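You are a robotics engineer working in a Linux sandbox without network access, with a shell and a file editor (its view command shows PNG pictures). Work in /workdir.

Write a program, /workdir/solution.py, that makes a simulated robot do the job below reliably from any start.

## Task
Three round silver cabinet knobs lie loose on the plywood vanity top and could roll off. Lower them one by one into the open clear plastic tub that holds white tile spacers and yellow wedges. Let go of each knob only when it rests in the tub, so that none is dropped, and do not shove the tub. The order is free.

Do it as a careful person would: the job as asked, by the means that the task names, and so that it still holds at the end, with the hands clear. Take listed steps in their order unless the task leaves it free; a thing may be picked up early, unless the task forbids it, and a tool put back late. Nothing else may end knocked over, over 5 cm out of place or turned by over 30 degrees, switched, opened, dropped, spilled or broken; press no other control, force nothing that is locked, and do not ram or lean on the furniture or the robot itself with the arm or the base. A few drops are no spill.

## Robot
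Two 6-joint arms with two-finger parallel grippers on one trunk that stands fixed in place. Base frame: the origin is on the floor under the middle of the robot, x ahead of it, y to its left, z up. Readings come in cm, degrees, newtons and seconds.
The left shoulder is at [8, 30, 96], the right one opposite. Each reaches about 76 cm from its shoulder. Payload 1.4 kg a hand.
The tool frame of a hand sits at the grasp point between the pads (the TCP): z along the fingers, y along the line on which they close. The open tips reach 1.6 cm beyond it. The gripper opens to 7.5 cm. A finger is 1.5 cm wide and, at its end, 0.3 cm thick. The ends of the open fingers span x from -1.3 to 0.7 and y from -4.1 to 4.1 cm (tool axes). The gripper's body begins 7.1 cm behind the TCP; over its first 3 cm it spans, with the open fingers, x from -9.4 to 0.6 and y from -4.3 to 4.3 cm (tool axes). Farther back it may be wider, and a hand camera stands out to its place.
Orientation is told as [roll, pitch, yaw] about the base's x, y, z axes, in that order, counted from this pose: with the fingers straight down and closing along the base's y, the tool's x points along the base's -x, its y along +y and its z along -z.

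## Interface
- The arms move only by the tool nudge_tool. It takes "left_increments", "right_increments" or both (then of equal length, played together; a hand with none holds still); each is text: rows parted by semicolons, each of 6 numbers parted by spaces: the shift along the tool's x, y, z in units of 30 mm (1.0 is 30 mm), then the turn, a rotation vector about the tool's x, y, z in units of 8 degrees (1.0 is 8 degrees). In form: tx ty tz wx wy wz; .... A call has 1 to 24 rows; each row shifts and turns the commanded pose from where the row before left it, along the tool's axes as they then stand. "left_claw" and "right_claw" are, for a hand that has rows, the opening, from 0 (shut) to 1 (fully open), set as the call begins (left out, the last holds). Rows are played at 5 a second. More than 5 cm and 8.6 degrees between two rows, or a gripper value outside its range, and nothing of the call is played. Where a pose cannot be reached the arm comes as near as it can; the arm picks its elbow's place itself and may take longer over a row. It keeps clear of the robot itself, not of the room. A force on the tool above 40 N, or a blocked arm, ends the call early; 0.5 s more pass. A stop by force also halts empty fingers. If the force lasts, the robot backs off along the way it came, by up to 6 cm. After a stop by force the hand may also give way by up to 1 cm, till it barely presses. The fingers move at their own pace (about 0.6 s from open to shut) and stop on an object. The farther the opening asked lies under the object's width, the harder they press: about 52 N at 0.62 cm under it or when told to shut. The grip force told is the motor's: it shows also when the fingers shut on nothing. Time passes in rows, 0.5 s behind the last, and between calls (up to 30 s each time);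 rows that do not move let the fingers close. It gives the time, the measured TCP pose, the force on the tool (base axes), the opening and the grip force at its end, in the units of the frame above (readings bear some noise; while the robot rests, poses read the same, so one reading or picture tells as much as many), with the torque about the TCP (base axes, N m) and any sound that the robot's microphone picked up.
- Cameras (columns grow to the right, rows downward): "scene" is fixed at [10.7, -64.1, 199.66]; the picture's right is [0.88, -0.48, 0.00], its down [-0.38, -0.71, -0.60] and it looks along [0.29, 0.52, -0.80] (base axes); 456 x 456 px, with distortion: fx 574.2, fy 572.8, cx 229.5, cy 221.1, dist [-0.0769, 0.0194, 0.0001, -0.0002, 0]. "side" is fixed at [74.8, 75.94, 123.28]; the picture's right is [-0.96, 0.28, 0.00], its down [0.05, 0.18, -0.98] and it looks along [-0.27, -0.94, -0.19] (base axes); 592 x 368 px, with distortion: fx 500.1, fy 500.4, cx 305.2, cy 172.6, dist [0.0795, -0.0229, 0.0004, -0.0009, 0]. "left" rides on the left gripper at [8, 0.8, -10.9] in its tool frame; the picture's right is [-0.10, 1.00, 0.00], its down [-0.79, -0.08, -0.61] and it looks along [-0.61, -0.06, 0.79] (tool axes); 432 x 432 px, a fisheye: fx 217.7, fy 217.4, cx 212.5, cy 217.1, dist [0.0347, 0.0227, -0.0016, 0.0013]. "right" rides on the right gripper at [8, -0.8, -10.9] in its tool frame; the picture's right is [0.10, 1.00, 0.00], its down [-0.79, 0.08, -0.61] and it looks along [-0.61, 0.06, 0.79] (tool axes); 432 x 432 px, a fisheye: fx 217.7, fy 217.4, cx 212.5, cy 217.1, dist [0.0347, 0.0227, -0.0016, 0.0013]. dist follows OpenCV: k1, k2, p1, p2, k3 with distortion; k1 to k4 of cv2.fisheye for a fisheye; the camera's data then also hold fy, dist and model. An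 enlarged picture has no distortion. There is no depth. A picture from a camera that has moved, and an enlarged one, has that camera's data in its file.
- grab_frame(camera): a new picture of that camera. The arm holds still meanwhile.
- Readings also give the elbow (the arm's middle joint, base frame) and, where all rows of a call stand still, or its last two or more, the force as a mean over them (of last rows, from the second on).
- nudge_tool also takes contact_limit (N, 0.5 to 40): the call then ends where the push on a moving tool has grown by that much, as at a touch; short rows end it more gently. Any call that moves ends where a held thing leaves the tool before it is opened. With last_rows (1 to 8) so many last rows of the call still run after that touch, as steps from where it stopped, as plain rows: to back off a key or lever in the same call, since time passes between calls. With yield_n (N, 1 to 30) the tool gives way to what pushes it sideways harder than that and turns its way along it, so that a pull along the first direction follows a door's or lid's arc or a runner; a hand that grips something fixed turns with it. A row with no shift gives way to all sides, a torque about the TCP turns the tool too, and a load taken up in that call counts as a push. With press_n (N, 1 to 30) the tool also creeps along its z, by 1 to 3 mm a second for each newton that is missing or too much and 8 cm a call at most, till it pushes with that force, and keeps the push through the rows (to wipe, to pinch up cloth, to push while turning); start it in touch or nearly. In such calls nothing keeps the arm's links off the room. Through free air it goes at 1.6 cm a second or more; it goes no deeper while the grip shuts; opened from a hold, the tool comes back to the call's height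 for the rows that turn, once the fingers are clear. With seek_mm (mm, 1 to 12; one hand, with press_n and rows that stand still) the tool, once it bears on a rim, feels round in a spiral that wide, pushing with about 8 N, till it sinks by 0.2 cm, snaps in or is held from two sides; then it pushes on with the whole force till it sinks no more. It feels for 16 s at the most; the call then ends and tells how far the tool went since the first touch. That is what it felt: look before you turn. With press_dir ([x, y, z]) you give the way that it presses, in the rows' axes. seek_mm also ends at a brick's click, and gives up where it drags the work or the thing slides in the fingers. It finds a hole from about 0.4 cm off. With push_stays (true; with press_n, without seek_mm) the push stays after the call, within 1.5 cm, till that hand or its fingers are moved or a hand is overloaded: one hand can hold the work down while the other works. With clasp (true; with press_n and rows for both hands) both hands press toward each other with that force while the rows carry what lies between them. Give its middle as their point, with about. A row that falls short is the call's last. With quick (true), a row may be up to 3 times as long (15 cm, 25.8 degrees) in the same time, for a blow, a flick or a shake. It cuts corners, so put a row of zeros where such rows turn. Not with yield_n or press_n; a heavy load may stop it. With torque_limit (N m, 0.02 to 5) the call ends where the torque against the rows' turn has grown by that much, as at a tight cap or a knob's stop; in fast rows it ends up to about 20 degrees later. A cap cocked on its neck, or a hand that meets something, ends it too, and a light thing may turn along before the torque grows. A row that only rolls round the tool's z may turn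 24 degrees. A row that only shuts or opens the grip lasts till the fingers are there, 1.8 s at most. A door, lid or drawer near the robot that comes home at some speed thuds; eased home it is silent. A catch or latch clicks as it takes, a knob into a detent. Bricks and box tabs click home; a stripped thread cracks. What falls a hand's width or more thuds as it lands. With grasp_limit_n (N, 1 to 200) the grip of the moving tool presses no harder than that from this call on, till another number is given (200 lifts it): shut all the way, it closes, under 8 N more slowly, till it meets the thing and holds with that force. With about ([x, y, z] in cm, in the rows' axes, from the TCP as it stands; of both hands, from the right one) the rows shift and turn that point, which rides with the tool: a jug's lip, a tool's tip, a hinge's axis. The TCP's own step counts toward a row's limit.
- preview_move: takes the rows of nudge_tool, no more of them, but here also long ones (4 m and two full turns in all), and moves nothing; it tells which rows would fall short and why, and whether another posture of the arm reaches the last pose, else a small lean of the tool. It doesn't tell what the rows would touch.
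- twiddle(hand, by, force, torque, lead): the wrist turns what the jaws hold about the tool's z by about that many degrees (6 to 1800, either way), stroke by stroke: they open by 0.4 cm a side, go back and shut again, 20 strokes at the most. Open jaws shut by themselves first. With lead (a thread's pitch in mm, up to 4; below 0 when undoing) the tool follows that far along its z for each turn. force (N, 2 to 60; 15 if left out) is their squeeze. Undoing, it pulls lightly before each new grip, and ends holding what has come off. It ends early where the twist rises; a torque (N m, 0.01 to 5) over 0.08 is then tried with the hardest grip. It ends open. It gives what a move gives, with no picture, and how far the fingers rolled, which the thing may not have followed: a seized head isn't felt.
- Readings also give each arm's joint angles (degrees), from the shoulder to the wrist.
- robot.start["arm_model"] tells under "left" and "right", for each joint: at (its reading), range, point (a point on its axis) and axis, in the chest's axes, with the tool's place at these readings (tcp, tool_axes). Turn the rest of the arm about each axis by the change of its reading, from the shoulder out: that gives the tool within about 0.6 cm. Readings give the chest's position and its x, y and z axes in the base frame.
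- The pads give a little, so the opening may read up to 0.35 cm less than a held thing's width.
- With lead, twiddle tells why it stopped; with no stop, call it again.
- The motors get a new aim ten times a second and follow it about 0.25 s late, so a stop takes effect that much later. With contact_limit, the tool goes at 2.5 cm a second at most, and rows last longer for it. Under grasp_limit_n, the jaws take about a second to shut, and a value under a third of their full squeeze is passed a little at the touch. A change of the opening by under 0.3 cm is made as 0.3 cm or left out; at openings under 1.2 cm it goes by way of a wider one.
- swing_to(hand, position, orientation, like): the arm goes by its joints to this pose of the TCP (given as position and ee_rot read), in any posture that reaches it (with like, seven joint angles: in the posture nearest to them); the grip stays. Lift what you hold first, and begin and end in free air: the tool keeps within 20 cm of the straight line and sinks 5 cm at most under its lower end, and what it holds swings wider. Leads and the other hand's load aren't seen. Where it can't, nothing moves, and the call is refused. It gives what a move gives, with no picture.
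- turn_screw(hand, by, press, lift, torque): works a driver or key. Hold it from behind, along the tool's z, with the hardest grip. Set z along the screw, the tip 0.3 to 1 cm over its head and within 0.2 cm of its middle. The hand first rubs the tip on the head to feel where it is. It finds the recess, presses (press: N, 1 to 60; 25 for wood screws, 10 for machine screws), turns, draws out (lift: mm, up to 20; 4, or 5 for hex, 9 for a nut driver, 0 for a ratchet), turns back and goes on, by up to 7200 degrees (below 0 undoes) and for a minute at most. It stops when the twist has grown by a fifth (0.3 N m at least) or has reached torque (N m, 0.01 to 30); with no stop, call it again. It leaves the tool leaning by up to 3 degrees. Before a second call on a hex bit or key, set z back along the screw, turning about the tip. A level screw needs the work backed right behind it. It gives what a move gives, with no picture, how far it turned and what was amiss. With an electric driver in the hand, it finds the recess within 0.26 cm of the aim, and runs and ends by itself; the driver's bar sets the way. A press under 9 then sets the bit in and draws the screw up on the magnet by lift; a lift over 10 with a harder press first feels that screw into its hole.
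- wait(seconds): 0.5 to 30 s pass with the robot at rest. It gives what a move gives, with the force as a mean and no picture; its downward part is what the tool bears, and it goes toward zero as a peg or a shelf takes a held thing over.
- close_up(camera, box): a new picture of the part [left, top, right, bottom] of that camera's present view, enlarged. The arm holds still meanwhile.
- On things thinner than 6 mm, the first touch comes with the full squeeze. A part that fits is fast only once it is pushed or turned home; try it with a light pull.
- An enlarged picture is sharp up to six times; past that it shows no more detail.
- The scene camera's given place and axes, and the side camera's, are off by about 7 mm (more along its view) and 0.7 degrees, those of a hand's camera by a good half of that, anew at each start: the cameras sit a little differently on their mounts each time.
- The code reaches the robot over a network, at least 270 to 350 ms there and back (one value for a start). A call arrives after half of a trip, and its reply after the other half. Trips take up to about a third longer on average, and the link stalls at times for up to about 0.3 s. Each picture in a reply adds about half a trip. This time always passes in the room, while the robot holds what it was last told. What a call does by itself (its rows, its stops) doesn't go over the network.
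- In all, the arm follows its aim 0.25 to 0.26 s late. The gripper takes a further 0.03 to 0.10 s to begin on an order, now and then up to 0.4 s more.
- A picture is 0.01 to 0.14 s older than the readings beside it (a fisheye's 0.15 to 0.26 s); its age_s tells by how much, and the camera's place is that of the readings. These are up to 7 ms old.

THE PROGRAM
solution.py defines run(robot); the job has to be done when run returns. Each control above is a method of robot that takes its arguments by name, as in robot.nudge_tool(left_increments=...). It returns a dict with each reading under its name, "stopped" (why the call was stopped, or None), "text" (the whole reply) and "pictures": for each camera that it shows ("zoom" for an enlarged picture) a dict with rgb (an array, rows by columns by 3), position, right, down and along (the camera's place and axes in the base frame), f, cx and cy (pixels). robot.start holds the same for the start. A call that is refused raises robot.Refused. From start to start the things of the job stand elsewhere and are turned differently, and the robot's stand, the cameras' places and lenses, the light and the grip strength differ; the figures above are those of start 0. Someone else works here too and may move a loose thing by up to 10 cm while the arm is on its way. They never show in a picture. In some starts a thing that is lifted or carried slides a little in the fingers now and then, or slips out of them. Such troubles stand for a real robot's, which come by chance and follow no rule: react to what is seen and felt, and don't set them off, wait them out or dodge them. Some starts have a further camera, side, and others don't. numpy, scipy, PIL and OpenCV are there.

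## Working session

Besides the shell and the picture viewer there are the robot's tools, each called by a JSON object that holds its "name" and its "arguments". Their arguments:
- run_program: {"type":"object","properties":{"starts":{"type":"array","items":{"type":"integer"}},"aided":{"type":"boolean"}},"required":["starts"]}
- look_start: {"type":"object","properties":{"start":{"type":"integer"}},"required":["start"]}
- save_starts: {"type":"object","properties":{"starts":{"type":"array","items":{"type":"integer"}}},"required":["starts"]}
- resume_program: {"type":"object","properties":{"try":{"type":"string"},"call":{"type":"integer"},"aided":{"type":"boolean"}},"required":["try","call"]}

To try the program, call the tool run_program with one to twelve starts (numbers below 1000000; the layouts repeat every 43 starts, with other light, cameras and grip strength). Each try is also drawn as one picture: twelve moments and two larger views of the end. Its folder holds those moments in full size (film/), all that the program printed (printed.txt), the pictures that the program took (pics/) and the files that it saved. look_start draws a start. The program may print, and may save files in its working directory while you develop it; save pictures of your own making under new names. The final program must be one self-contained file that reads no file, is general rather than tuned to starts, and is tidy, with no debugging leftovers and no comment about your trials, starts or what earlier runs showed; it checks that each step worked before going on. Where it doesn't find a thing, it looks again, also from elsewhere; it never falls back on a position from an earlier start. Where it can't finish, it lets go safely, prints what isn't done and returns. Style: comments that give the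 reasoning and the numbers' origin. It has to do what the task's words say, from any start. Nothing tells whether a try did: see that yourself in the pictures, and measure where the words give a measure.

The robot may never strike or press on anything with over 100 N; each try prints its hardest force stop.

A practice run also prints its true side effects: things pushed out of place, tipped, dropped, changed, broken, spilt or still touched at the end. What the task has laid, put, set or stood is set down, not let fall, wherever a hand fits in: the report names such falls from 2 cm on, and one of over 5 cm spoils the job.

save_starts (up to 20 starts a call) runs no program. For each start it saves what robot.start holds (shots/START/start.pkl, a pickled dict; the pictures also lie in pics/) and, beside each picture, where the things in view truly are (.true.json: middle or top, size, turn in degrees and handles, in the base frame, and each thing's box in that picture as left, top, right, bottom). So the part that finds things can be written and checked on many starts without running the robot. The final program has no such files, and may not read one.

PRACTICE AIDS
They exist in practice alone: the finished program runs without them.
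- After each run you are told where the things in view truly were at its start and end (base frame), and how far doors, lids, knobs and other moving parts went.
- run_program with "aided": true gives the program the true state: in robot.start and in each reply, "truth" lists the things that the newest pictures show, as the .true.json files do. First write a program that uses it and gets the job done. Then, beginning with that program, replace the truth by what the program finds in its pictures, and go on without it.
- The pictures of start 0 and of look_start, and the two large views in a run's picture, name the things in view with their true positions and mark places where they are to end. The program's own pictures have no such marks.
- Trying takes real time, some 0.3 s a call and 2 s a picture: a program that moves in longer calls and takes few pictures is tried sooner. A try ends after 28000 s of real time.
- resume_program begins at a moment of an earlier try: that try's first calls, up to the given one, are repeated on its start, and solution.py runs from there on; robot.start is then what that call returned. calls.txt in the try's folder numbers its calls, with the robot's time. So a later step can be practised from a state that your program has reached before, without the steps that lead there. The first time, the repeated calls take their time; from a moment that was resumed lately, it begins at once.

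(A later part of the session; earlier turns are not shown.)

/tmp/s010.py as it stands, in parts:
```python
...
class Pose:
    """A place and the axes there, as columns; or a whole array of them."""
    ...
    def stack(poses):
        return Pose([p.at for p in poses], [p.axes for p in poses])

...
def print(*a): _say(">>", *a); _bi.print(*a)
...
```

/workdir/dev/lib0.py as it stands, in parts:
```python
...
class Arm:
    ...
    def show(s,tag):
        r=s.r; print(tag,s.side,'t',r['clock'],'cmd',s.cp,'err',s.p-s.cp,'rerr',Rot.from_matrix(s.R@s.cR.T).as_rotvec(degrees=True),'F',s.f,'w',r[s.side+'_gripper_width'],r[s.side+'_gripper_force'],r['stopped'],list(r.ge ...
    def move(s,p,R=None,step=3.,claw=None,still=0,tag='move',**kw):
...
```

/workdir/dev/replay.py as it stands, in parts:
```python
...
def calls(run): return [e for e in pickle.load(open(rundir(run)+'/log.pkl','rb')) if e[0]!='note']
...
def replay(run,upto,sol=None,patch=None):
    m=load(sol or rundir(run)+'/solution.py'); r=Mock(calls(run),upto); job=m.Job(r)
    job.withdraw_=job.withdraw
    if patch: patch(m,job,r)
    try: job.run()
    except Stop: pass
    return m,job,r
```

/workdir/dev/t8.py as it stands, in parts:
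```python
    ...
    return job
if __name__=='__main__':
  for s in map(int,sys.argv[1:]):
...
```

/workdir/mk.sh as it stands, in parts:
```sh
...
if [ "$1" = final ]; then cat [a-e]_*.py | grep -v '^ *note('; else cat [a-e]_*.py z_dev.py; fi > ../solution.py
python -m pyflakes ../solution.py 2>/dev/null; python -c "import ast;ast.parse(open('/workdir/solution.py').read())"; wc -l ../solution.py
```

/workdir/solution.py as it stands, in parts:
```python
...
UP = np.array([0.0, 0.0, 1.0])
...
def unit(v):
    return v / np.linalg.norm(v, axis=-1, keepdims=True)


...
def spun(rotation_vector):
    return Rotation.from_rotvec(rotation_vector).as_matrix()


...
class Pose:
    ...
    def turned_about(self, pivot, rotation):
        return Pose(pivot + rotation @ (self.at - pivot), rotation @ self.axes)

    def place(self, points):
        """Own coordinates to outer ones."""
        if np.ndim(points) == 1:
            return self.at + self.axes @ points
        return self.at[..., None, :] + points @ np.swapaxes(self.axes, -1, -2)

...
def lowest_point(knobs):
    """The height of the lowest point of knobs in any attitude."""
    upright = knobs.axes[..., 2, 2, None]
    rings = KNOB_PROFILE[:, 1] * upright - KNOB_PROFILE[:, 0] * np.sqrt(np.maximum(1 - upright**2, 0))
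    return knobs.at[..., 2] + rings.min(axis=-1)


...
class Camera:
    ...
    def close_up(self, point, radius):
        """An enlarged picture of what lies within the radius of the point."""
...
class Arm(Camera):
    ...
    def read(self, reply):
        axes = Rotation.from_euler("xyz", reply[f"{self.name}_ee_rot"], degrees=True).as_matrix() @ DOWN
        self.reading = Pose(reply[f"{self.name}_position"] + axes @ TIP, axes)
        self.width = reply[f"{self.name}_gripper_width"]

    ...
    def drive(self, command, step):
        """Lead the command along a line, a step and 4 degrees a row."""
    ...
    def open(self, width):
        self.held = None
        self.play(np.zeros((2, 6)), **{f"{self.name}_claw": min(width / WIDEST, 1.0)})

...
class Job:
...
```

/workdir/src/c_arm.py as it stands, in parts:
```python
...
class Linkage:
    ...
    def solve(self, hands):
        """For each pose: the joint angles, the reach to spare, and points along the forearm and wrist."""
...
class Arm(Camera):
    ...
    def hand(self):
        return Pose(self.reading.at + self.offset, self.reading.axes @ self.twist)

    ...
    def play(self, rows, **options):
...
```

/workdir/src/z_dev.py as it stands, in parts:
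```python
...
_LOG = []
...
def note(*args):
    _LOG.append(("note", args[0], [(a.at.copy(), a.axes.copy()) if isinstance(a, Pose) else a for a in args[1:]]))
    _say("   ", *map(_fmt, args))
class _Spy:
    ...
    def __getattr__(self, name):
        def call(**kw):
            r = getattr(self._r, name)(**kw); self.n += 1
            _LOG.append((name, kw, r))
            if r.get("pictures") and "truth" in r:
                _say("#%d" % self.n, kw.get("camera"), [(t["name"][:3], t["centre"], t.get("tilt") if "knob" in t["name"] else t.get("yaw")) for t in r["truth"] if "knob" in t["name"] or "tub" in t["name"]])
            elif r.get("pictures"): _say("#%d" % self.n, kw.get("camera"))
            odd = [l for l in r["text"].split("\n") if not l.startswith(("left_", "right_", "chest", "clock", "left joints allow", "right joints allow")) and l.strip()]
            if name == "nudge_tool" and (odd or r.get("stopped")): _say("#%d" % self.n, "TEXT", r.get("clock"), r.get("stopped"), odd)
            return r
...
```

View /workdir/v/a.png

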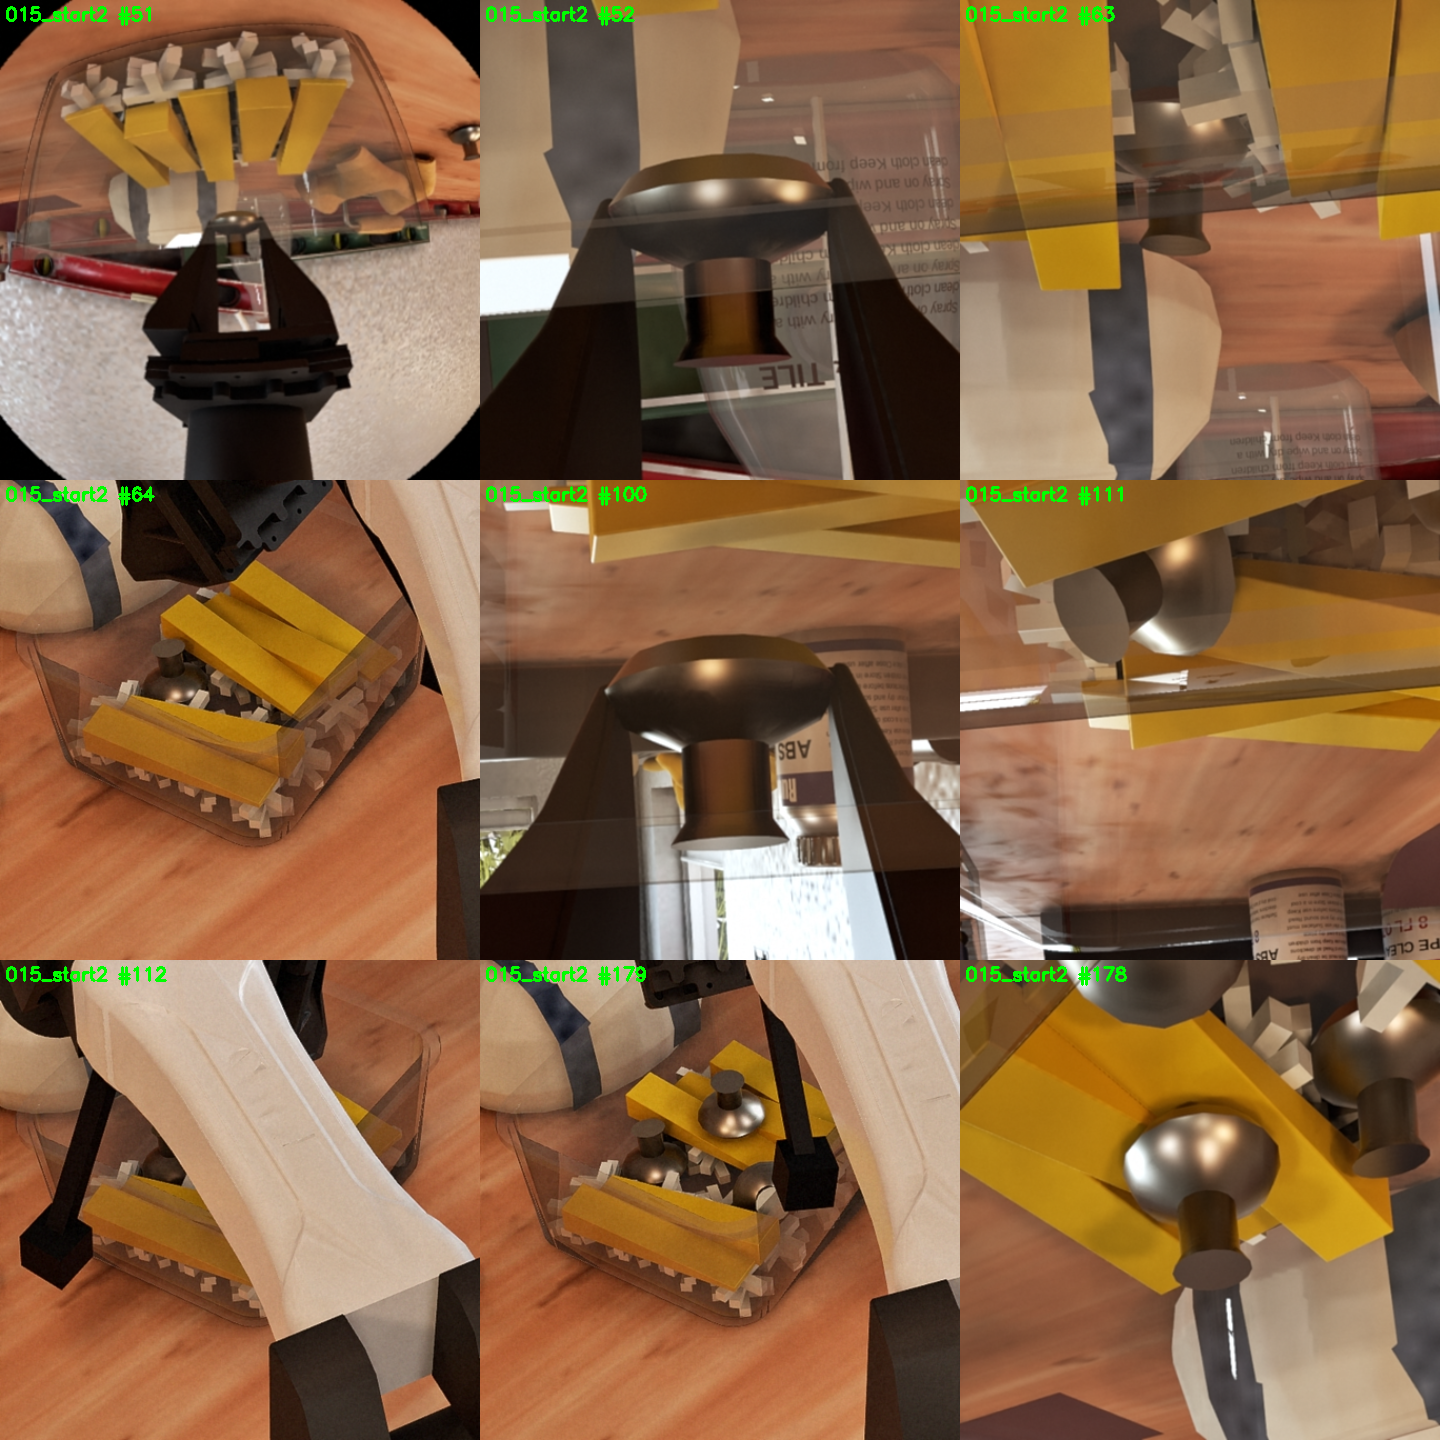

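```bash
cd /workdir/dev; cat > rel.py <<'E'
from replay import *
run=sys.argv[1]; L=calls(run)
for i in range(int(sys.argv[2]),int(sys.argv[3])+1):
    n,kw,r=L[i]
    if n!='nudge_tool': print(i,n); continue
    a='left' if 'left_increments' in kw else 'right'
    rows=np.array([x.split() for x in kw[a+'_increments'].split(';')],float)
    print(i,r['clock'],'rows',len(rows),(rows[:,:3].sum(0)*3),'claw',kw.get(a+'_claw'),np.array(r[a+'_position']),np.array(r[a+'_ee_rot']),'w',r[a+'_gripper_width'],'g',r[a+'_gripper_force'],'F',np.array(r[a+'_force']))
E
python rel.py 015_start2 52 63; python rel.py 015_start2 100 111;  python - <<'E'
from replay import *
L=calls('015_start2')
for i in (51,63,64,112,179):
    print(i)
    for t in L[i][2]['truth']:
        if 'wedge' in t['name'] or 'knob' in t['name'] or 'tub' in t['name']: print('  ',t['name'],t['centre'],t.get('yaw'),t.get('tilt'))
E
```

```text
52 close_up
53 81.1 rows 4 [1.26 0.12 1.07] claw None [62.92  6.43 96.21] [ -4.3 -49.1  19. ] w 2.81 g 34.5 F [-13.    7.4  -3.6]
54 82.1 rows 1 [0.21 0.03 0.14] claw None [62.8   6.52 95.4 ] [ -3.2 -48.4  18.3] w 2.81 g 34.7 F [10.4 -7.2  0.9]
55 83.1 rows 1 [ 0.17 -0.04  0.19] claw None [62.78  6.51 95.04] [ -2.9 -48.2  18.1] w 2.81 g 34.5 F [-1.9  0.3 -0.6]
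56 84.1 rows 1 [0.19 0.01 0.16] claw None [63.01  6.39 94.87] [ -3.6 -48.6  18.6] w 2.81 g 34.3 F [ 6.3 -4.2  2.7]
57 85.1 rows 1 [0.19 0.01 0.16] claw None [63.04  6.39 94.83] [ -4.  -48.9  18.9] w 2.81 g 34.4 F [-0.9 -0.2  1.4]
58 86.1 rows 1 [0.19 0.01 0.16] claw None [63.16  6.34 94.85] [ -4.5 -49.2  19.3] w 2.81 g 34.3 F [ 7.3 -4.7  3.6]
59 87.1 rows 1 [0.19 0.01 0.16] claw None [63.21  6.32 94.82] [ -4.8 -49.4  19.5] w 2.81 g 34.2 F [ 7.6 -4.4  2.6]
60 88.4 rows 2 [-0.56 -0.04 -0.49] claw None [62.95  6.43 95.43] [ -4.3 -49.1  19.2] w 2.81 g 34.3 F [-8.7  4.5 -2.3]
61 89.8 rows 2 [0. 0. 0.] claw 0.5066666666666666 [62.98  6.37 95.48] [ -4.6 -49.   19.3] w 3.83 g 0.0 F [ 1.1 -1.8  0.9]
62 92.2 rows 8 [-5.35 -0.37 -4.42] claw None [ 62.91   6.39 101.86] [ -5.4 -56.3  20.3] w 3.83 g 0.1 F [ 9.8 -5.2  3.2]
63 close_up
100 close_up
101 149.7 rows 4 [1.09 0.   1.  ] claw None [58.94  4.83 96.02] [ -1.2 -48.7 -72.9] w 2.87 g 33.0 F [-11.    4.   -2.3]
102 150.8 rows 1 [0.22 0.04 0.13] claw None [58.87  4.87 94.76] [ -2.7 -47.9 -71.8] w 2.87 g 33.8 F [-4.5  2.  -2.2]
103 151.8 rows 1 [0.19 0.   0.16] claw None [58.96  4.91 94.54] [ -2.6 -47.9 -71.9] w 2.87 g 33.7 F [11.9 -2.8  1.7]
104 152.8 rows 1 [0.19 0.   0.16] claw None [58.91  4.89 94.41] [ -2.5 -48.  -72. ] w 2.87 g 33.6 F [ 9.6 -2.2  0.9]
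105 153.9 rows 1 [0.19 0.   0.16] claw None [58.96  4.87 94.34] [ -2.2 -48.1 -72.2] w 2.87 g 33.0 F [ 4.4 -0.9  0.8]
106 155.2 rows 1 [0.19 0.   0.16] claw None [59.02  4.85 94.27] [ -1.7 -48.3 -72.5] w 2.87 g 33.3 F [-7.5  1.7 -1.1]
107 156.2 rows 1 [0.19 0.   0.16] claw None [59.06  4.81 94.33] [ -1.3 -48.5 -72.9] w 2.87 g 33.2 F [11.  -1.8  2.8]
108 157.4 rows 2 [-0.56 -0.01 -0.49] claw None [59.09  4.83 95.95] [  0.1 -49.1 -73.9] w 2.87 g 33.4 F [-8.3  2.2 -2.7]
109 159.3 rows 2 [0. 0. 0.] claw 0.5066666666666666 [59.03  4.9  95.73] [ -0.4 -48.9 -73.5] w 3.86 g 0.1 F [ 2.  -0.4  1.4]
110 161.7 rows 8 [-5.51 -0.05 -4.45] claw None [ 58.93   4.89 102.01] [ -0.3 -58.  -73.5] w 3.86 g 0.1 F [-12.1   3.3  -4.5]
111 close_up
51
   cabinet knob [58.4, 26.0, 90.8] 142.0 0
   clear plastic tub [61.2, 5.4, 93.5] 14.0 0
   cabinet knob [47.2, -10.0, 90.8] 82.0 0
   cabinet knob [63.3, 6.6, 97.0] 173.0 8
   levelling wedge [61.2, 5.4, 92.2] 12.0 0
   levelling wedge [60.3, 7.6, 92.2] -166.0 0
   levelling wedge [62.2, 3.2, 92.2] -168.0 0
   levelling wedge [59.8, 10.0, 92.2] 14.0 0
63
   cabinet knob [58.4, 26.0, 90.8] 142.0 0
   clear plastic tub [61.2, 5.4, 93.5] 13.0 0
   cabinet knob [47.2, -10.0, 90.8] 82.0 0
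   cabinet knob [64.6, 6.6, 91.5] -178.0 13
   levelling wedge [62.3, 4.2, 92.2] 4.0 0
   levelling wedge [60.0, 8.4, 92.2] -158.0 0
   levelling wedge [59.6, 10.4, 92.2] 21.0 0
   levelling wedge [62.3, 2.3, 92.2] -176.0 0
64
   cabinet knob [58.4, 26.0, 90.8] 142.0 0
   clear plastic tub [61.2, 5.4, 93.5] 13.0 0
   cabinet knob [47.2, -10.0, 90.8] 82.0 0
   cabinet knob [64.6, 6.6, 91.5] -178.0 13
   levelling wedge [62.3, 4.2, 92.2] 4.0 0
   levelling wedge [60.0, 8.4, 92.2] -158.0 0
   levelling wedge [59.6, 10.4, 92.2] 21.0 0
   levelling wedge [62.3, 2.3, 92.2] -176.0 0
112
   cabinet knob [58.4, 26.0, 90.8] 142.0 0
   clear plastic tub [61.2, 5.4, 93.5] 13.0 0
   cabinet knob [58.0, 5.2, 92.2] 81.0 49
   cabinet knob [64.6, 6.6, 91.5] -178.0 13
   levelling wedge [62.6, 2.2, 92.4] -173.0 7
   levelling wedge [60.0, 8.5, 92.2] -160.0 0
   levelling wedge [62.9, 4.4, 92.6] 10.0 21
   levelling wedge [61.9, 0.0, 92.2] 8.0 0
   levelling wedge [59.6, 10.4, 92.2] 20.0 0
179
   cabinet knob [62.7, 3.3, 93.7] 127.0 1
   clear plastic tub [61.2, 5.4, 93.5] 13.0 0
   cabinet knob [57.8, 5.4, 92.2] 74.0 58
   cabinet knob [64.6, 6.6, 91.5] -178.0 12
   levelling wedge [62.7, 2.1, 92.2] -169.0 0
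   levelling wedge [63.0, 4.1, 92.2] 12.0 0
   levelling wedge [61.9, -0.1, 92.2] 10.0 0
   levelling wedge [60.0, 8.6, 92.2] -161.0 0
```

```bash
cd /workdir/dev; cat > jl.py <<'E'
from replay import *
def trace(run,upto=10**6):
    out=[]
    def patch(m,job,r):
        for arm in job.arms:
            def wrap(arm=arm,play=arm.play):
                def f(rows,**o):
                    cmd=arm.command
                    play(rows,**o)
                    rep=r.L[r.n][2]; q=np.array(rep[arm.name+'_joint angles'])[[0,1,3,4,5,6]]
                    qc,sp,_=arm.linkage.solve(m.Pose.stack([cmd,arm.reading]))
                    out.append((r.n,arm.name,cmd.at.copy(),arm.reading.at.copy(),qc[0],q,qc[1],sp[0],arm.held is not None,arm.hand.at[2],o))
                return f
            arm.play=wrap()
    replay(run,upto,patch=patch); return out
if __name__=='__main__':
    a,b=int(sys.argv[2]),int(sys.argv[3]); prev=None
    for n,name,c,p,qc,q,qr,sp,held,z,o in trace(sys.argv[1],b):
        if n>=a and prev: print(n,'dcz %5.2f dz %5.2f'%(c[2]-prev[0][2],p[2]-prev[1][2]),'spare %.1f'%sp,'dqc',(qc-prev[2])[:5],'dq',(qr-prev[3])[:5],'lead',(qc-qr)[:5])
        prev=c,p,qc,qr
E
python jl.py 015_start2 47 62; python jl.py 015_start2 95 110; python jl.py 015_start2 158 177
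```

```text
Setback: the tub is not seen where it was.
47 dcz -0.66 dz -0.81 spare 1.3 dqc [-0.26  0.46  0.07  0.36 -0.42] dq [-0.29  0.45  0.38  0.18 -0.34] lead [-0.11  0.4  -0.4   0.03 -0.48]
48 dcz -2.29 dz -2.04 spare 1.2 dqc [-0.55  2.65 -1.7   1.97 -1.85] dq [-0.48  2.64 -1.94  1.81 -1.71] lead [-0.18  0.42 -0.15  0.19 -0.62]
50 dcz -1.90 dz -1.97 spare 1.1 dqc [-0.41  2.05 -1.08  1.44 -1.49] dq [-0.41  1.92 -0.77  1.35 -1.65] lead [-0.17  0.55 -0.46  0.29 -0.46]
53 dcz -1.70 dz -1.74 spare 0.5 dqc [-0.69  4.41 -6.56  5.28 -2.28] dq [-0.75  4.69 -7.03  5.52 -2.28] lead [-0.11  0.27 -0.    0.05 -0.46]
54 dcz -0.25 dz -0.82 spare 0.7 dqc [ 0.01 -0.65  1.83 -1.18  0.01] dq [-0.01  0.53  0.36  0.18  0.06] lead [-0.09 -0.91  1.48 -1.31 -0.52]
55 dcz -0.25 dz -0.36 spare 0.7 dqc [ 0.02 -0.    0.58 -0.57  0.01] dq [ 0.02  0.14  0.42 -0.26  0.02] lead [-0.09 -1.06  1.64 -1.62 -0.53]
56 dcz -0.25 dz -0.16 spare 0.8 dqc [ 0.   -0.33  1.22 -0.88  0.  ] dq [-0.01 -0.16  1.   -1.45 -0.05] lead [-0.08 -1.23  1.86 -1.05 -0.48]
57 dcz -0.25 dz -0.04 spare 0.9 dqc [ 0.   -0.29  1.14 -0.84  0.  ] dq [-0.   -0.89  2.01 -1.53  0.03] lead [-0.07 -0.63  0.99 -0.36 -0.51]
58 dcz -0.25 dz  0.02 spare 1.0 dqc [ 0.   -0.26  1.07 -0.81  0.  ] dq [-0.01 -0.21  0.58 -0.8   0.01] lead [-0.06 -0.68  1.48 -0.37 -0.52]
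59 dcz -0.25 dz -0.03 spare 1.1 dqc [ 0.   -0.23  1.01 -0.78  0.  ] dq [-0.01 -0.38  0.93 -0.86 -0.01] lead [-0.06 -0.53  1.55 -0.29 -0.51]
60 dcz  0.75 dz  0.61 spare 0.8 dqc [ 0.    0.78 -3.22  2.43  0.  ] dq [ 0.04  0.14 -1.91  2.27  0.08] lead [-0.09  0.11  0.25 -0.12 -0.58]
61 dcz  0.00 dz  0.05 spare 0.8 dqc [0. 0. 0. 0. 0.] dq [-0.03  0.17 -0.46  0.22 -0.26] lead [-0.06 -0.06  0.71 -0.34 -0.32]
62 dcz  7.07 dz  6.49 spare 0.7 dqc [ 1.61 -5.2  -1.55 -0.52  5.21] dq [ 1.39 -4.21 -2.45 -0.03  4.92] lead [ 0.15 -1.05  1.6  -0.83 -0.04]
Setback: the tub is not seen where it was.
95 dcz -0.32 dz -0.31 spare 1.2 dqc [ 0.65  0.8  -1.59  1.7   1.23] dq [ 0.58  0.34 -0.91  1.77  1.22] lead [ 0.28  0.01  0.2  -0.48 -0.24]
96 dcz -2.92 dz -2.77 spare 1.1 dqc [ 0.87  2.37 -0.13  1.19  3.02] dq [ 0.84  2.35 -0.34  1.31  2.86] lead [ 0.3   0.02  0.4  -0.61 -0.08]
98 dcz -2.03 dz -2.20 spare 1.1 dqc [ 0.82  1.9  -0.78  1.44  2.61] dq [ 0.77  2.49 -1.48  1.6   2.52] lead [ 0.36 -0.57  1.1  -0.77  0.01]
101 dcz -1.53 dz -1.61 spare 0.3 dqc [  1.07   5.83 -10.05   7.61   3.64] dq [ 1.14  5.84 -9.94  7.56  3.61] lead [ 0.29 -0.58  0.99 -0.72  0.03]
102 dcz -0.25 dz -1.27 spare 0.4 dqc [-0.07 -0.52  1.6  -1.03 -0.04] dq [ 0.    0.75  1.02 -0.45  0.06] lead [ 0.22 -1.85  1.57 -1.3  -0.06]
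103 dcz -0.25 dz -0.22 spare 0.5 dqc [ 0.   -0.53  1.61 -1.08  0.  ] dq [-0.06  0.06  0.4  -0.43 -0.01] lead [ 0.29 -2.44  2.78 -1.95 -0.05]
104 dcz -0.25 dz -0.13 spare 0.6 dqc [ 0.   -0.45  1.45 -1.    0.  ] dq [ 0.02 -0.98  2.27 -1.41 -0.04] lead [ 0.26 -1.91  1.96 -1.53 -0.01]
105 dcz -0.25 dz -0.07 spare 0.7 dqc [ 0.   -0.39  1.33 -0.94  0.  ] dq [ 0.02 -0.41  1.02 -0.85  0.05] lead [ 0.25 -1.89  2.27 -1.62 -0.06]
106 dcz -0.25 dz -0.07 spare 0.8 dqc [ 0.   -0.34  1.23 -0.89  0.  ] dq [ 0.02 -0.83  1.9  -1.5   0.07] lead [ 0.23 -1.4   1.6  -1.01 -0.13]
107 dcz -0.25 dz  0.06 spare 0.9 dqc [ 0.   -0.3   1.15 -0.85  0.  ] dq [ 0.02 -0.3   0.56 -0.53 -0.06] lead [ 0.22 -1.39  2.19 -1.33 -0.08]
108 dcz  0.75 dz  1.63 spare 0.6 dqc [ 0.    1.03 -3.71  2.68  0.  ] dq [-0.02 -0.24 -2.92  2.05  0.03] lead [ 0.24 -0.13  1.4  -0.69 -0.11]
109 dcz  0.00 dz -0.22 spare 0.6 dqc [0. 0. 0. 0. 0.] dq [-0.05  0.11  0.16  0.13 -0.03] lead [ 0.29 -0.24  1.24 -0.82 -0.08]
110 dcz  7.24 dz  6.42 spare 0.8 dqc [-2.34 -7.03  2.59 -4.27 -7.92] dq [-1.91 -6.05  2.03 -3.77 -7.21] lead [-0.14 -1.23  1.8  -1.32 -0.78]
Setback: the tub is not seen where it was.
158 dcz -0.80 dz -3.02 spare 0.7 dqc [ 0.23 -0.04  1.66 -1.12  0.17] dq [ 0.14  0.65  3.89 -1.33  0.06] lead [ 0.13 -1.83  1.   -1.22 -0.33]
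159 dcz -0.76 dz  1.20 spare 0.3 dqc [ 0.01  3.49 -5.83  3.84 -0.02] dq [-0.02  2.23 -6.65  3.62 -0.08] lead [ 0.15 -0.57  1.82 -1.   -0.27]
161 dcz -3.55 dz -5.23 spare 1.5 dqc [ 0.03 -3.55 14.28 -9.48 -0.  ] dq [ 0.09 -2.59 15.26 -9.46  0.1 ] lead [ 0.1  -1.53  0.83 -1.01 -0.37]
164 dcz -0.39 dz  1.82 spare 0.7 dqc [-0.01  4.48 -8.55  5.82 -0.04] dq [ -0.05   3.76 -10.86   6.3   -0.11] lead [ 0.14 -0.81  3.15 -1.49 -0.31]
165 dcz -0.25 dz -2.58 spare 1.0 dqc [-0.01 -1.56  3.53 -1.97 -0.01] dq [-0.03  0.13  4.04 -1.16  0.  ] lead [ 0.15 -2.5   2.64 -2.3  -0.32]
166 dcz -0.25 dz  0.02 spare 1.0 dqc [ 0.    0.35 -0.07 -0.28  0.  ] dq [ 0.01 -0.26  0.55 -0.5   0.01] lead [ 0.15 -1.89  2.02 -2.08 -0.33]
167 dcz -0.25 dz  0.18 spare 1.0 dqc [-0.    0.24  0.13 -0.37 -0.  ] dq [ 0.05  0.27 -0.7   0.04  0.05] lead [ 0.09 -1.92  2.86 -2.49 -0.38]
168 dcz -0.25 dz -0.46 spare 1.1 dqc [-0.02 -0.24  1.02 -0.79 -0.02] dq [-0.01  0.03  1.01 -1.04 -0.01] lead [ 0.08 -2.19  2.87 -2.24 -0.39]
169 dcz -0.25 dz -0.24 spare 1.2 dqc [-0.02 -0.48  1.49 -1.   -0.01] dq [-0.03 -0.59  1.79 -1.4  -0.02] lead [ 0.09 -2.08  2.56 -1.84 -0.39]
170 dcz -0.25 dz -0.02 spare 1.3 dqc [ 0.   -0.22  0.99 -0.77  0.  ] dq [-0.01 -0.39  0.9  -0.71 -0.03] lead [ 0.1  -1.91  2.65 -1.9  -0.36]
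171 dcz -0.25 dz -0.02 spare 1.4 dqc [ 0.   -0.2   0.94 -0.74  0.  ] dq [ 0.   -0.35  1.07 -1.32  0.02] lead [ 0.1  -1.75  2.52 -1.33 -0.39]
172 dcz -0.25 dz -0.02 spare 1.5 dqc [ 0.   -0.18  0.9  -0.72  0.  ] dq [-0.03 -0.44  0.98 -0.74 -0.01] lead [ 0.13 -1.49  2.44 -1.31 -0.37]
173 dcz -0.25 dz  0.03 spare 1.6 dqc [ 0.   -0.16  0.86 -0.71  0.  ] dq [ 0.02 -0.41  0.92 -0.91  0.1 ] lead [ 0.11 -1.23  2.38 -1.1  -0.47]
174 dcz -0.25 dz -0.06 spare 1.7 dqc [ 0.   -0.14  0.83 -0.69  0.  ] dq [-0.   -0.39  0.98 -0.79 -0.07] lead [ 0.11 -0.98  2.23 -1.01 -0.41]
175 dcz  0.75 dz  0.70 spare 1.4 dqc [ 0.    0.47 -2.59  2.12  0.  ] dq [ 0.09  0.04 -1.91  2.27  0.05] lead [ 0.02 -0.55  1.55 -1.15 -0.46]
176 dcz  0.00 dz  0.09 spare 1.4 dqc [0. 0. 0. 0. 0.] dq [-0.02 -0.   -0.15  0.05 -0.01] lead [ 0.04 -0.55  1.69 -1.2  -0.44]
177 dcz  7.00 dz  6.79 spare 0.6 dqc [ 0.21 -1.8  -9.91  6.77  0.74] dq [ -0.03  -1.37 -10.17   6.45   0.29] lead [ 0.28 -0.97  1.95 -0.88  0.01]
```

```bash
cd /workdir/dev; cat > mkexp.py <<'E'
"""mkexp.py RUN CALL expfile: build a solution.py that resumes at CALL with the job state of a replay (dev only)"""
from replay import *
import base64,glob
run,upto,exp=sys.argv[1],int(sys.argv[2]),sys.argv[3]
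state={}
def patch(m,job,r):
    def snap():
        P=lambda p:None if p is None else (p.at.tolist(),p.axes.tolist())
        if 'room' in state: return
        state['room']=dict(tub=P(job.room.tub),box=P(job.room.box),loose=[P(k) for k in job.room.loose],stowed=[P(k) for k in job.room.stowed])
        state['arms']=[dict(reading=P(a.reading),command=P(last[a.name]),mount=P(a.mount),held=P(a.held),offset=a.offset.tolist(),twist=a.twist.tolist(),doubt=a.doubt,width=a.width) for a in job.arms]
    last={a.name:a.command for a in job.arms}
    for arm in job.arms:
        def wrap(arm=arm,play=arm.play):
            def f(rows,**o):
                try: play(rows,**o)
                except Stop: snap(); raise
                except Exception: last[arm.name]=arm.command; raise
                last[arm.name]=arm.command
            return f
        arm.play=wrap()
    for c in job.arms+[job.scene]:
        for nm in ('look','close_up'):
            def wrap(g=getattr(c,nm)):
                def f(*a):
                    try: return g(*a)
                    except Stop: snap(); raise
                return f
            setattr(c,nm,wrap())
m,job,r=replay(run,upto,patch=patch)
start=dict(r.start); start.pop('truth',None); start['pictures']={k:{**v,'rgb':np.zeros_like(v['rgb'])} for k,v in start['pictures'].items()}
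import zlib
blob=base64.b64encode(zlib.compress(pickle.dumps((start,state)))).decode()
src=''.join(open(f).read() for f in sorted(glob.glob('/workdir/src/[a-e]_*.py')))
src+='''
def restore(robot):
    import pickle,base64,zlib
    start,state=pickle.loads(zlib.decompress(base64.b64decode("%s")))
    robot.start=start; job=Job(robot); P=lambda p:None if p is None else Pose(*p); R=state['room']
    job.room.tub,job.room.box=P(R['tub']),P(R['box']); job.room.loose=[P(k) for k in R['loose']]; job.room.stowed=[P(k) for k in R['stowed']]
    for a,s in zip(job.arms,state['arms']):
        a.reading,a.command,a.mount,a.held=[P(s[k]) for k in ('reading','command','mount','held')]
        a.offset,a.twist,a.doubt,a.width=np.array(s['offset']),np.array(s['twist']),s['doubt'],s['width']
    return job
'''%blob
src+=open(exp).read()+open('/workdir/src/z_dev.py').read()
open('/workdir/solution.py','w').write(src); print(len(blob),state['room'].keys())
E
cat > x1.py <<'E'

def sink(arm, dz, **o):
    L=arm.linkage; c=arm.command
    ahead=unit((c.place(L.wrist)-L.base)*[1,1,0]); pivot=np.r_[(L.base+ahead*L.shoulder[0])[:2],L.shoulder[1]]
    arm.drive(c.turned_about(pivot,spun(np.cross(UP,ahead)*dz/((c.at-pivot)@ahead))),0.5)
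def tell(arm,tag):
    r=[e for e in _LOG if e[0] in('nudge_tool','wait')][-1][2]
    note(tag,'cz %.2f z %.2f'%(arm.command.at[2],arm.reading.at[2]),'hand',arm.hand.at,'low %.2f'%(lowest_point(arm.hand@arm.held) if arm.held else 0),np.array(r[arm.name+'_joint angles'])[[1,3,4]],np.array(r[arm.name+'_force']))
def wedges(job):
    job.scene.close_up(job.room.tub.at+2*UP,10); r=_LOG[-1][2]
    note('   W',[(t['centre'],t.get('yaw'),t.get('tilt')) for t in r['truth'] if 'wedge' in t['name']])
def run(robot):
    job=restore(robot); arm=job.arms[0]
    note('shoulder',arm.linkage.shoulder,arm.linkage.base)
    for d in [0.2]*8+[-0.2]*8+[0.2]*8:
        sink(arm,d); tell(arm,'d%+.1f'%d)
    arm.read(robot.wait(seconds=3)); tell(arm,'wait')
    for k in range(16):
        sink(arm,0.2); tell(arm,'down')
        if k>5 and k%2: wedges(job)
    for k in range(10):
        sink(arm,-0.2); tell(arm,'up')
    wedges(job)
E
python mkexp.py 015_start2 52 x1.py
```

```text
Setback: the tub is not seen where it was.
8820 dict_keys(['tub', 'box', 'loose', 'stowed'])
```

{"name": "resume_program", "arguments": {"try": "015_start2", "call": 52, "aided": true}}

```text
start 2: the program ran to its end; ended at 139 s after 57 calls; force stops 0; side effects: knob is still touched; picture: runs/016_start2/film.png
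truly, at the start (base frame, cm): cabinet knob middle [58.4, 26.0, 90.8], turned 142.0 degrees; clear plastic tub middle [61.2, 5.4, 93.5], turned 14.0 degrees; cabinet knob middle [47.2, -10.0, 90.8], turned 82.0 degrees; cabinet knob middle [49.2, 7.1, 90.8], turned 167.0 degrees; construction screw middle [45.9, -19.5, 90.4], turned -88.0 degrees; construction screw middle [45.9, -19.5, 91.2], turned 92.0 degrees; construction screw middle [45.9, -19.5, 92.0], turned -88.0 degrees; construction screw middle [45.9, -19.5, 92.8], turned 91.0 degrees; construction screw middle [47.0, -20.1, 90.4], turned 92.0 degrees; construction screw middle [45.9, -19.5, 93.6], turned -88.0 degrees; construction screw middle [47.0, -20.1, 91.2], turned -88.0 degrees; construction screw middle [47.0, -20.1, 92.0], turned 92.0 degrees; construction screw middle [47.0, -20.1, 92.8], turned -88.0 degrees; construction screw middle [47.0, -20.1, 93.6], turned 91.0 degrees; construction screw middle [48.0, -19.4, 90.4], turned -89.0 degrees; construction screw middle [48.0, -19.4, 91.2], turned 92.0 degrees
truly, at the end (base frame, cm): cabinet knob middle [58.4, 26.0, 90.8], turned 142.0 degrees; clear plastic tub middle [61.2, 5.4, 93.5], turned 13.0 degrees; cabinet knob middle [47.2, -10.0, 90.8], turned 82.0 degrees; cabinet knob middle [63.6, 6.8, 93.8], turned 173.0 degrees; levelling wedge middle [62.5, 5.2, 92.2], turned 13.0 degrees; tile spacer middle [62.4, 7.2, 91.2], turned 15.0 degrees; tile spacer middle [62.3, 7.2, 90.7], turned 54.0 degrees; tile spacer middle [65.3, 7.8, 91.2], turned 24.0 degrees; tile spacer middle [65.1, 8.0, 90.7], turned 38.0 degrees; levelling wedge middle [60.3, 7.6, 92.2], turned -166.0 degrees; tile spacer middle [63.0, 4.3, 90.2], turned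 -23.0 degrees; tile spacer middle [66.1, 4.7, 91.2], turned 13.0 degrees; tile spacer middle [59.5, 6.6, 91.2], turned 15.0 degrees; levelling wedge middle [62.5, 3.1, 92.2], turned -168.0 degrees; levelling wedge middle [59.8, 10.0, 92.2], turned 14.0 degrees; tile spacer middle [61.5, 10.4, 91.2], turned 21.0 degrees
```

```bash
cd /workdir; grep -v '^#' runs/016_start2/notes.txt | cut -c1-220; grep '^#' runs/016_start2/notes.txt | grep -v TEXT | cut -c1-200
```

```text
    shoulder (np.float64(2.000047), np.float64(96.0)) [ 5.99 30.   91.91]
    d+0.2 cz 95.81 z 95.90 hand [61.97  7.29 95.68] low 95.30 [54.6 37.3 44.7] [-10.8   7.2  -3.9]
    d+0.2 cz 95.61 z 95.92 hand [62.04  7.3  95.7 ] low 95.32 [54.6 37.2 44.7] [ 0.4 -1.5  1.5]
    d+0.2 cz 95.41 z 95.66 hand [62.03  7.32 95.44] low 95.06 [54.7 37.6 44.4] [ 1.6 -1.1  1.1]
    d+0.2 cz 95.21 z 95.64 hand [62.04  7.31 95.42] low 95.04 [54.7 37.7 44.3] [ 2.3 -1.1  1.6]
    d+0.2 cz 95.01 z 95.24 hand [62.01  7.33 95.02] low 94.65 [55.6 36.4 45.4] [-8.3  4.3 -2.6]
    d+0.2 cz 94.81 z 95.27 hand [62.02  7.31 95.05] low 94.68 [55.7 36.3 45.4] [-0.3 -1.1  0.5]
    d+0.2 cz 94.61 z 94.96 hand [62.02  7.31 94.75] low 94.38 [55.7 36.8 45. ] [ 1.7 -1.8  1.6]
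    d+0.2 cz 94.41 z 94.66 hand [62.01  7.33 94.45] low 94.08 [55.8 37.2 44.7] [ 0.  -1.6  0.9]
    d-0.2 cz 94.61 z 94.65 hand [62.    7.34 94.43] low 94.07 [55.8 37.3 44.6] [-7.2  3.8 -2.2]
    d-0.2 cz 94.81 z 95.02 hand [62.08  7.29 94.8 ] low 94.43 [55.7 36.7 44.9] [-9.   5.6 -3.5]
    d-0.2 cz 95.01 z 95.14 hand [62.1   7.3  94.92] low 94.55 [55.7 36.4 45.1] [ 2.2 -1.8  0.3]
    d-0.2 cz 95.21 z 94.59 hand [62.02  7.23 94.38] low 94.01 [55.8 37.4 44.5] [-0.5  0.1 -0.5]
    d-0.2 cz 95.41 z 94.83 hand [62.08  7.34 94.62] low 94.25 [55.7 37.2 44.7] [-4.9  3.5 -2.7]
    d-0.2 cz 95.61 z 95.30 hand [62.12  7.27 95.08] low 94.71 [55.6 36.3 45.1] [-4.3  3.7 -1.9]
    d-0.2 cz 95.81 z 95.43 hand [62.18  7.15 95.22] low 94.84 [55.4 36.7 44.5] [11.8 -7.7  2.4]
    d-0.2 cz 96.01 z 94.91 hand [62.07  7.31 94.69] low 94.32 [55.4 37.5 44.3] [ 2.  -1.4 -0.4]
    d+0.2 cz 95.81 z 94.87 hand [62.06  7.28 94.65] low 94.28 [55.4 37.6 44.2] [12.2 -7.1  2.2]
    d+0.2 cz 95.61 z 94.81 hand [62.07  7.27 94.59] low 94.22 [55.5 37.7 44.2] [ 2.8 -2.5  0. ]
    d+0.2 cz 95.41 z 95.40 hand [62.09  7.3  95.18] low 94.82 [55.5 36.3 45.3] [-5.7  2.9 -2.9]
    d+0.2 cz 95.21 z 94.75 hand [62.    7.33 94.53] low 94.18 [55.7 37.3 44.8] [ 2.5 -2.7  1.5]
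    d+0.2 cz 95.01 z 94.78 hand [61.93  7.35 94.56] low 94.21 [55.6 37.2 45. ] [-4.2  2.3 -2.1]
    d+0.2 cz 94.81 z 94.75 hand [62.    7.31 94.54] low 94.18 [55.7 37.3 44.8] [ 7.9 -5.8  2.7]
    d+0.2 cz 94.61 z 94.87 hand [62.01  7.32 94.65] low 94.30 [55.9 36.5 45.4] [-8.4  4.6 -4. ]
    d+0.2 cz 94.41 z 94.87 hand [62.06  7.3  94.66] low 94.30 [56.  36.4 45.3] [ 1.1 -1.2  0.7]
    wait cz 94.41 z 94.83 hand [62.06  7.31 94.61] low 94.26 [56.  36.4 45.3] [-0.1 -0.7  0.4]
    down cz 94.21 z 94.40 hand [62.02  7.38 94.18] low 93.83 [56.  37.2 44.7] [ 5.7 -4.   2.2]
    down cz 94.01 z 94.21 hand [62.    7.31 94.  ] low 93.65 [56.5 36.7 45.2] [-8.   5.2 -2.9]
    down cz 93.81 z 93.91 hand [61.99  7.38 93.69] low 93.35 [56.8 36.4 45.4] [-12.8   6.1  -2.8]
    down cz 93.61 z 94.00 hand [62.01  7.37 93.78] low 93.44 [56.9 36.3 45.5] [-1.8  1.   1.8]
    down cz 93.41 z 93.79 hand [62.04  7.35 93.57] low 93.23 [56.9 36.6 45.1] [ 1.9 -1.4  1.1]
    down cz 93.21 z 93.49 hand [62.02  7.34 93.27] low 92.93 [57.1 36.9 45. ] [-9.7  5.5 -2.2]
    down cz 93.01 z 93.44 hand [61.99  7.27 93.22] low 92.88 [57.1 36.9 44.9] [ 6.8 -5.4  3. ]
    down cz 92.81 z 93.29 hand [62.08  7.39 93.07] low 92.73 [57.2 37.2 44.5] [ 1.7 -1.3  0.5]
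       W [([61.5, 5.3, 92.2], 12.0, 0), ([60.3, 7.6, 92.2], -166.0, 0), ([62.2, 3.2, 92.2], -168.0, 0), ([59.8, 10.0, 92.2], 14.0, 0)]
    down cz 92.61 z 93.24 hand [62.09  7.34 93.02] low 92.68 [57.3 37.1 44.6] [-1.8  0.4  0.2]
    down cz 92.41 z 93.19 hand [62.17  7.34 92.97] low 92.63 [57.4 37.  44.4] [-12.9   8.3  -2.1]
       W [([61.7, 5.2, 92.2], 12.0, 0), ([60.3, 7.6, 92.2], -166.0, 0), ([62.2, 3.2, 92.2], -168.0, 0), ([59.8, 10.0, 92.2], 14.0, 0)]
    down cz 92.21 z 93.15 hand [62.28  7.36 92.94] low 92.59 [57.5 37.  44. ] [-7.4  3.9 -0.8]
    down cz 92.01 z 93.16 hand [62.25  7.33 92.95] low 92.60 [57.5 37.1 44.1] [-6.8  4.4 -1.7]
       W [([61.8, 5.2, 92.2], 12.0, 0), ([60.3, 7.6, 92.2], -166.0, 0), ([62.3, 3.1, 92.2], -168.0, 0), ([59.8, 10.0, 92.2], 14.0, 0)]
    down cz 91.81 z 93.18 hand [62.34  7.29 92.96] low 92.61 [57.5 37.  43.9] [ 3.3 -2.5  4.3]
    down cz 91.61 z 93.14 hand [62.34  7.29 92.93] low 92.57 [57.9 36.3 44.4] [-7.8  4.9  0.3]
       W [([61.9, 5.2, 92.2], 12.0, 0), ([60.3, 7.6, 92.2], -166.0, 0), ([62.3, 3.1, 92.2], -168.0, 0), ([59.8, 10.0, 92.2], 14.0, 0)]
    down cz 91.41 z 93.16 hand [62.59  7.27 92.94] low 92.58 [58.  36.4 43.6] [ 5.3 -4.1  4.5]
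    down cz 91.21 z 93.12 hand [62.61  7.26 92.91] low 92.54 [57.9 36.9 43.2] [-1.8  0.   1.6]
       W [([62.2, 5.2, 92.1], 12.0, 0), ([60.3, 7.6, 92.2], -166.0, 2), ([62.4, 3.1, 92.2], -168.0, 0), ([59.8, 10.0, 92.2], 14.0, 0)]
    up cz 91.41 z 93.14 hand [62.56  7.29 92.93] low 92.56 [57.9 36.7 43.5] [-7.3  4.9 -0.6]
    up cz 91.61 z 93.15 hand [62.54  7.29 92.93] low 92.57 [58.5 35.4 44.5] [-8.2  4.  -1.5]
    up cz 91.81 z 93.19 hand [62.58  7.35 92.97] low 92.61 [58.2 36.  44.1] [10.7 -6.2  4.2]
    up cz 92.01 z 93.20 hand [62.49  7.31 92.98] low 92.62 [58.1 36.  44.2] [ 4.2 -2.5  1. ]
    up cz 92.21 z 93.15 hand [62.43  7.39 92.93] low 92.57 [58.1 36.  44.5] [-6.5  3.4 -0.5]
    up cz 92.41 z 93.18 hand [62.46  7.36 92.96] low 92.60 [58.2 35.9 44.3] [ 5.9 -4.   3.2]
    up cz 92.61 z 93.14 hand [62.24  7.43 92.93] low 92.57 [58.1 35.9 45.1] [-6.9  4.5 -2.4]
    up cz 92.81 z 93.21 hand [62.26  7.48 92.99] low 92.64 [58.3 35.3 45.5] [10.8 -6.1  2.9]
    up cz 93.01 z 93.25 hand [62.35  7.48 93.03] low 92.67 [58.  35.9 44.7] [12.  -8.4  4.3]
    up cz 93.21 z 93.18 hand [62.33  7.39 92.96] low 92.60 [58.  36.1 44.6] [ 2.2 -1.2  1.5]
       W [([62.5, 5.2, 92.2], 13.0, 0), ([60.3, 7.6, 92.2], -166.0, 0), ([62.5, 3.1, 92.2], -168.0, 0), ([59.8, 10.0, 92.2], 14.0, 0)]
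#34 scene [('cab', [58.4, 26.0, 90.8], 0), ('cle', [61.2, 5.4, 93.5], 13.0), ('cab', [47.2, -10.0, 90.8], 0), ('cab', [63.4, 6.7, 93.9], 6)]
#37 scene [('cab', [58.4, 26.0, 90.8], 0), ('cle', [61.2, 5.4, 93.5], 13.0), ('cab', [47.2, -10.0, 90.8], 0), ('cab', [63.5, 6.7, 93.9], 7)]
#40 scene [('cab', [58.4, 26.0, 90.8], 0), ('cle', [61.2, 5.4, 93.5], 13.0), ('cab', [47.2, -10.0, 90.8], 0), ('cab', [63.6, 6.7, 93.9], 7)]
#43 scene [('cab', [58.4, 26.0, 90.8], 0), ('cle', [61.2, 5.4, 93.5], 13.0), ('cab', [47.2, -10.0, 90.8], 0), ('cab', [63.6, 6.7, 93.9], 7)]
#46 scene [('cab', [58.4, 26.0, 90.8], 0), ('cle', [61.2, 5.4, 93.5], 13.0), ('cab', [47.2, -10.0, 90.8], 0), ('cab', [63.9, 6.7, 93.8], 7)]
#57 scene [('cab', [58.4, 26.0, 90.8], 0), ('cle', [61.2, 5.4, 93.5], 13.0), ('cab', [47.2, -10.0, 90.8], 0), ('cab', [63.6, 6.8, 93.8], 7)]
```

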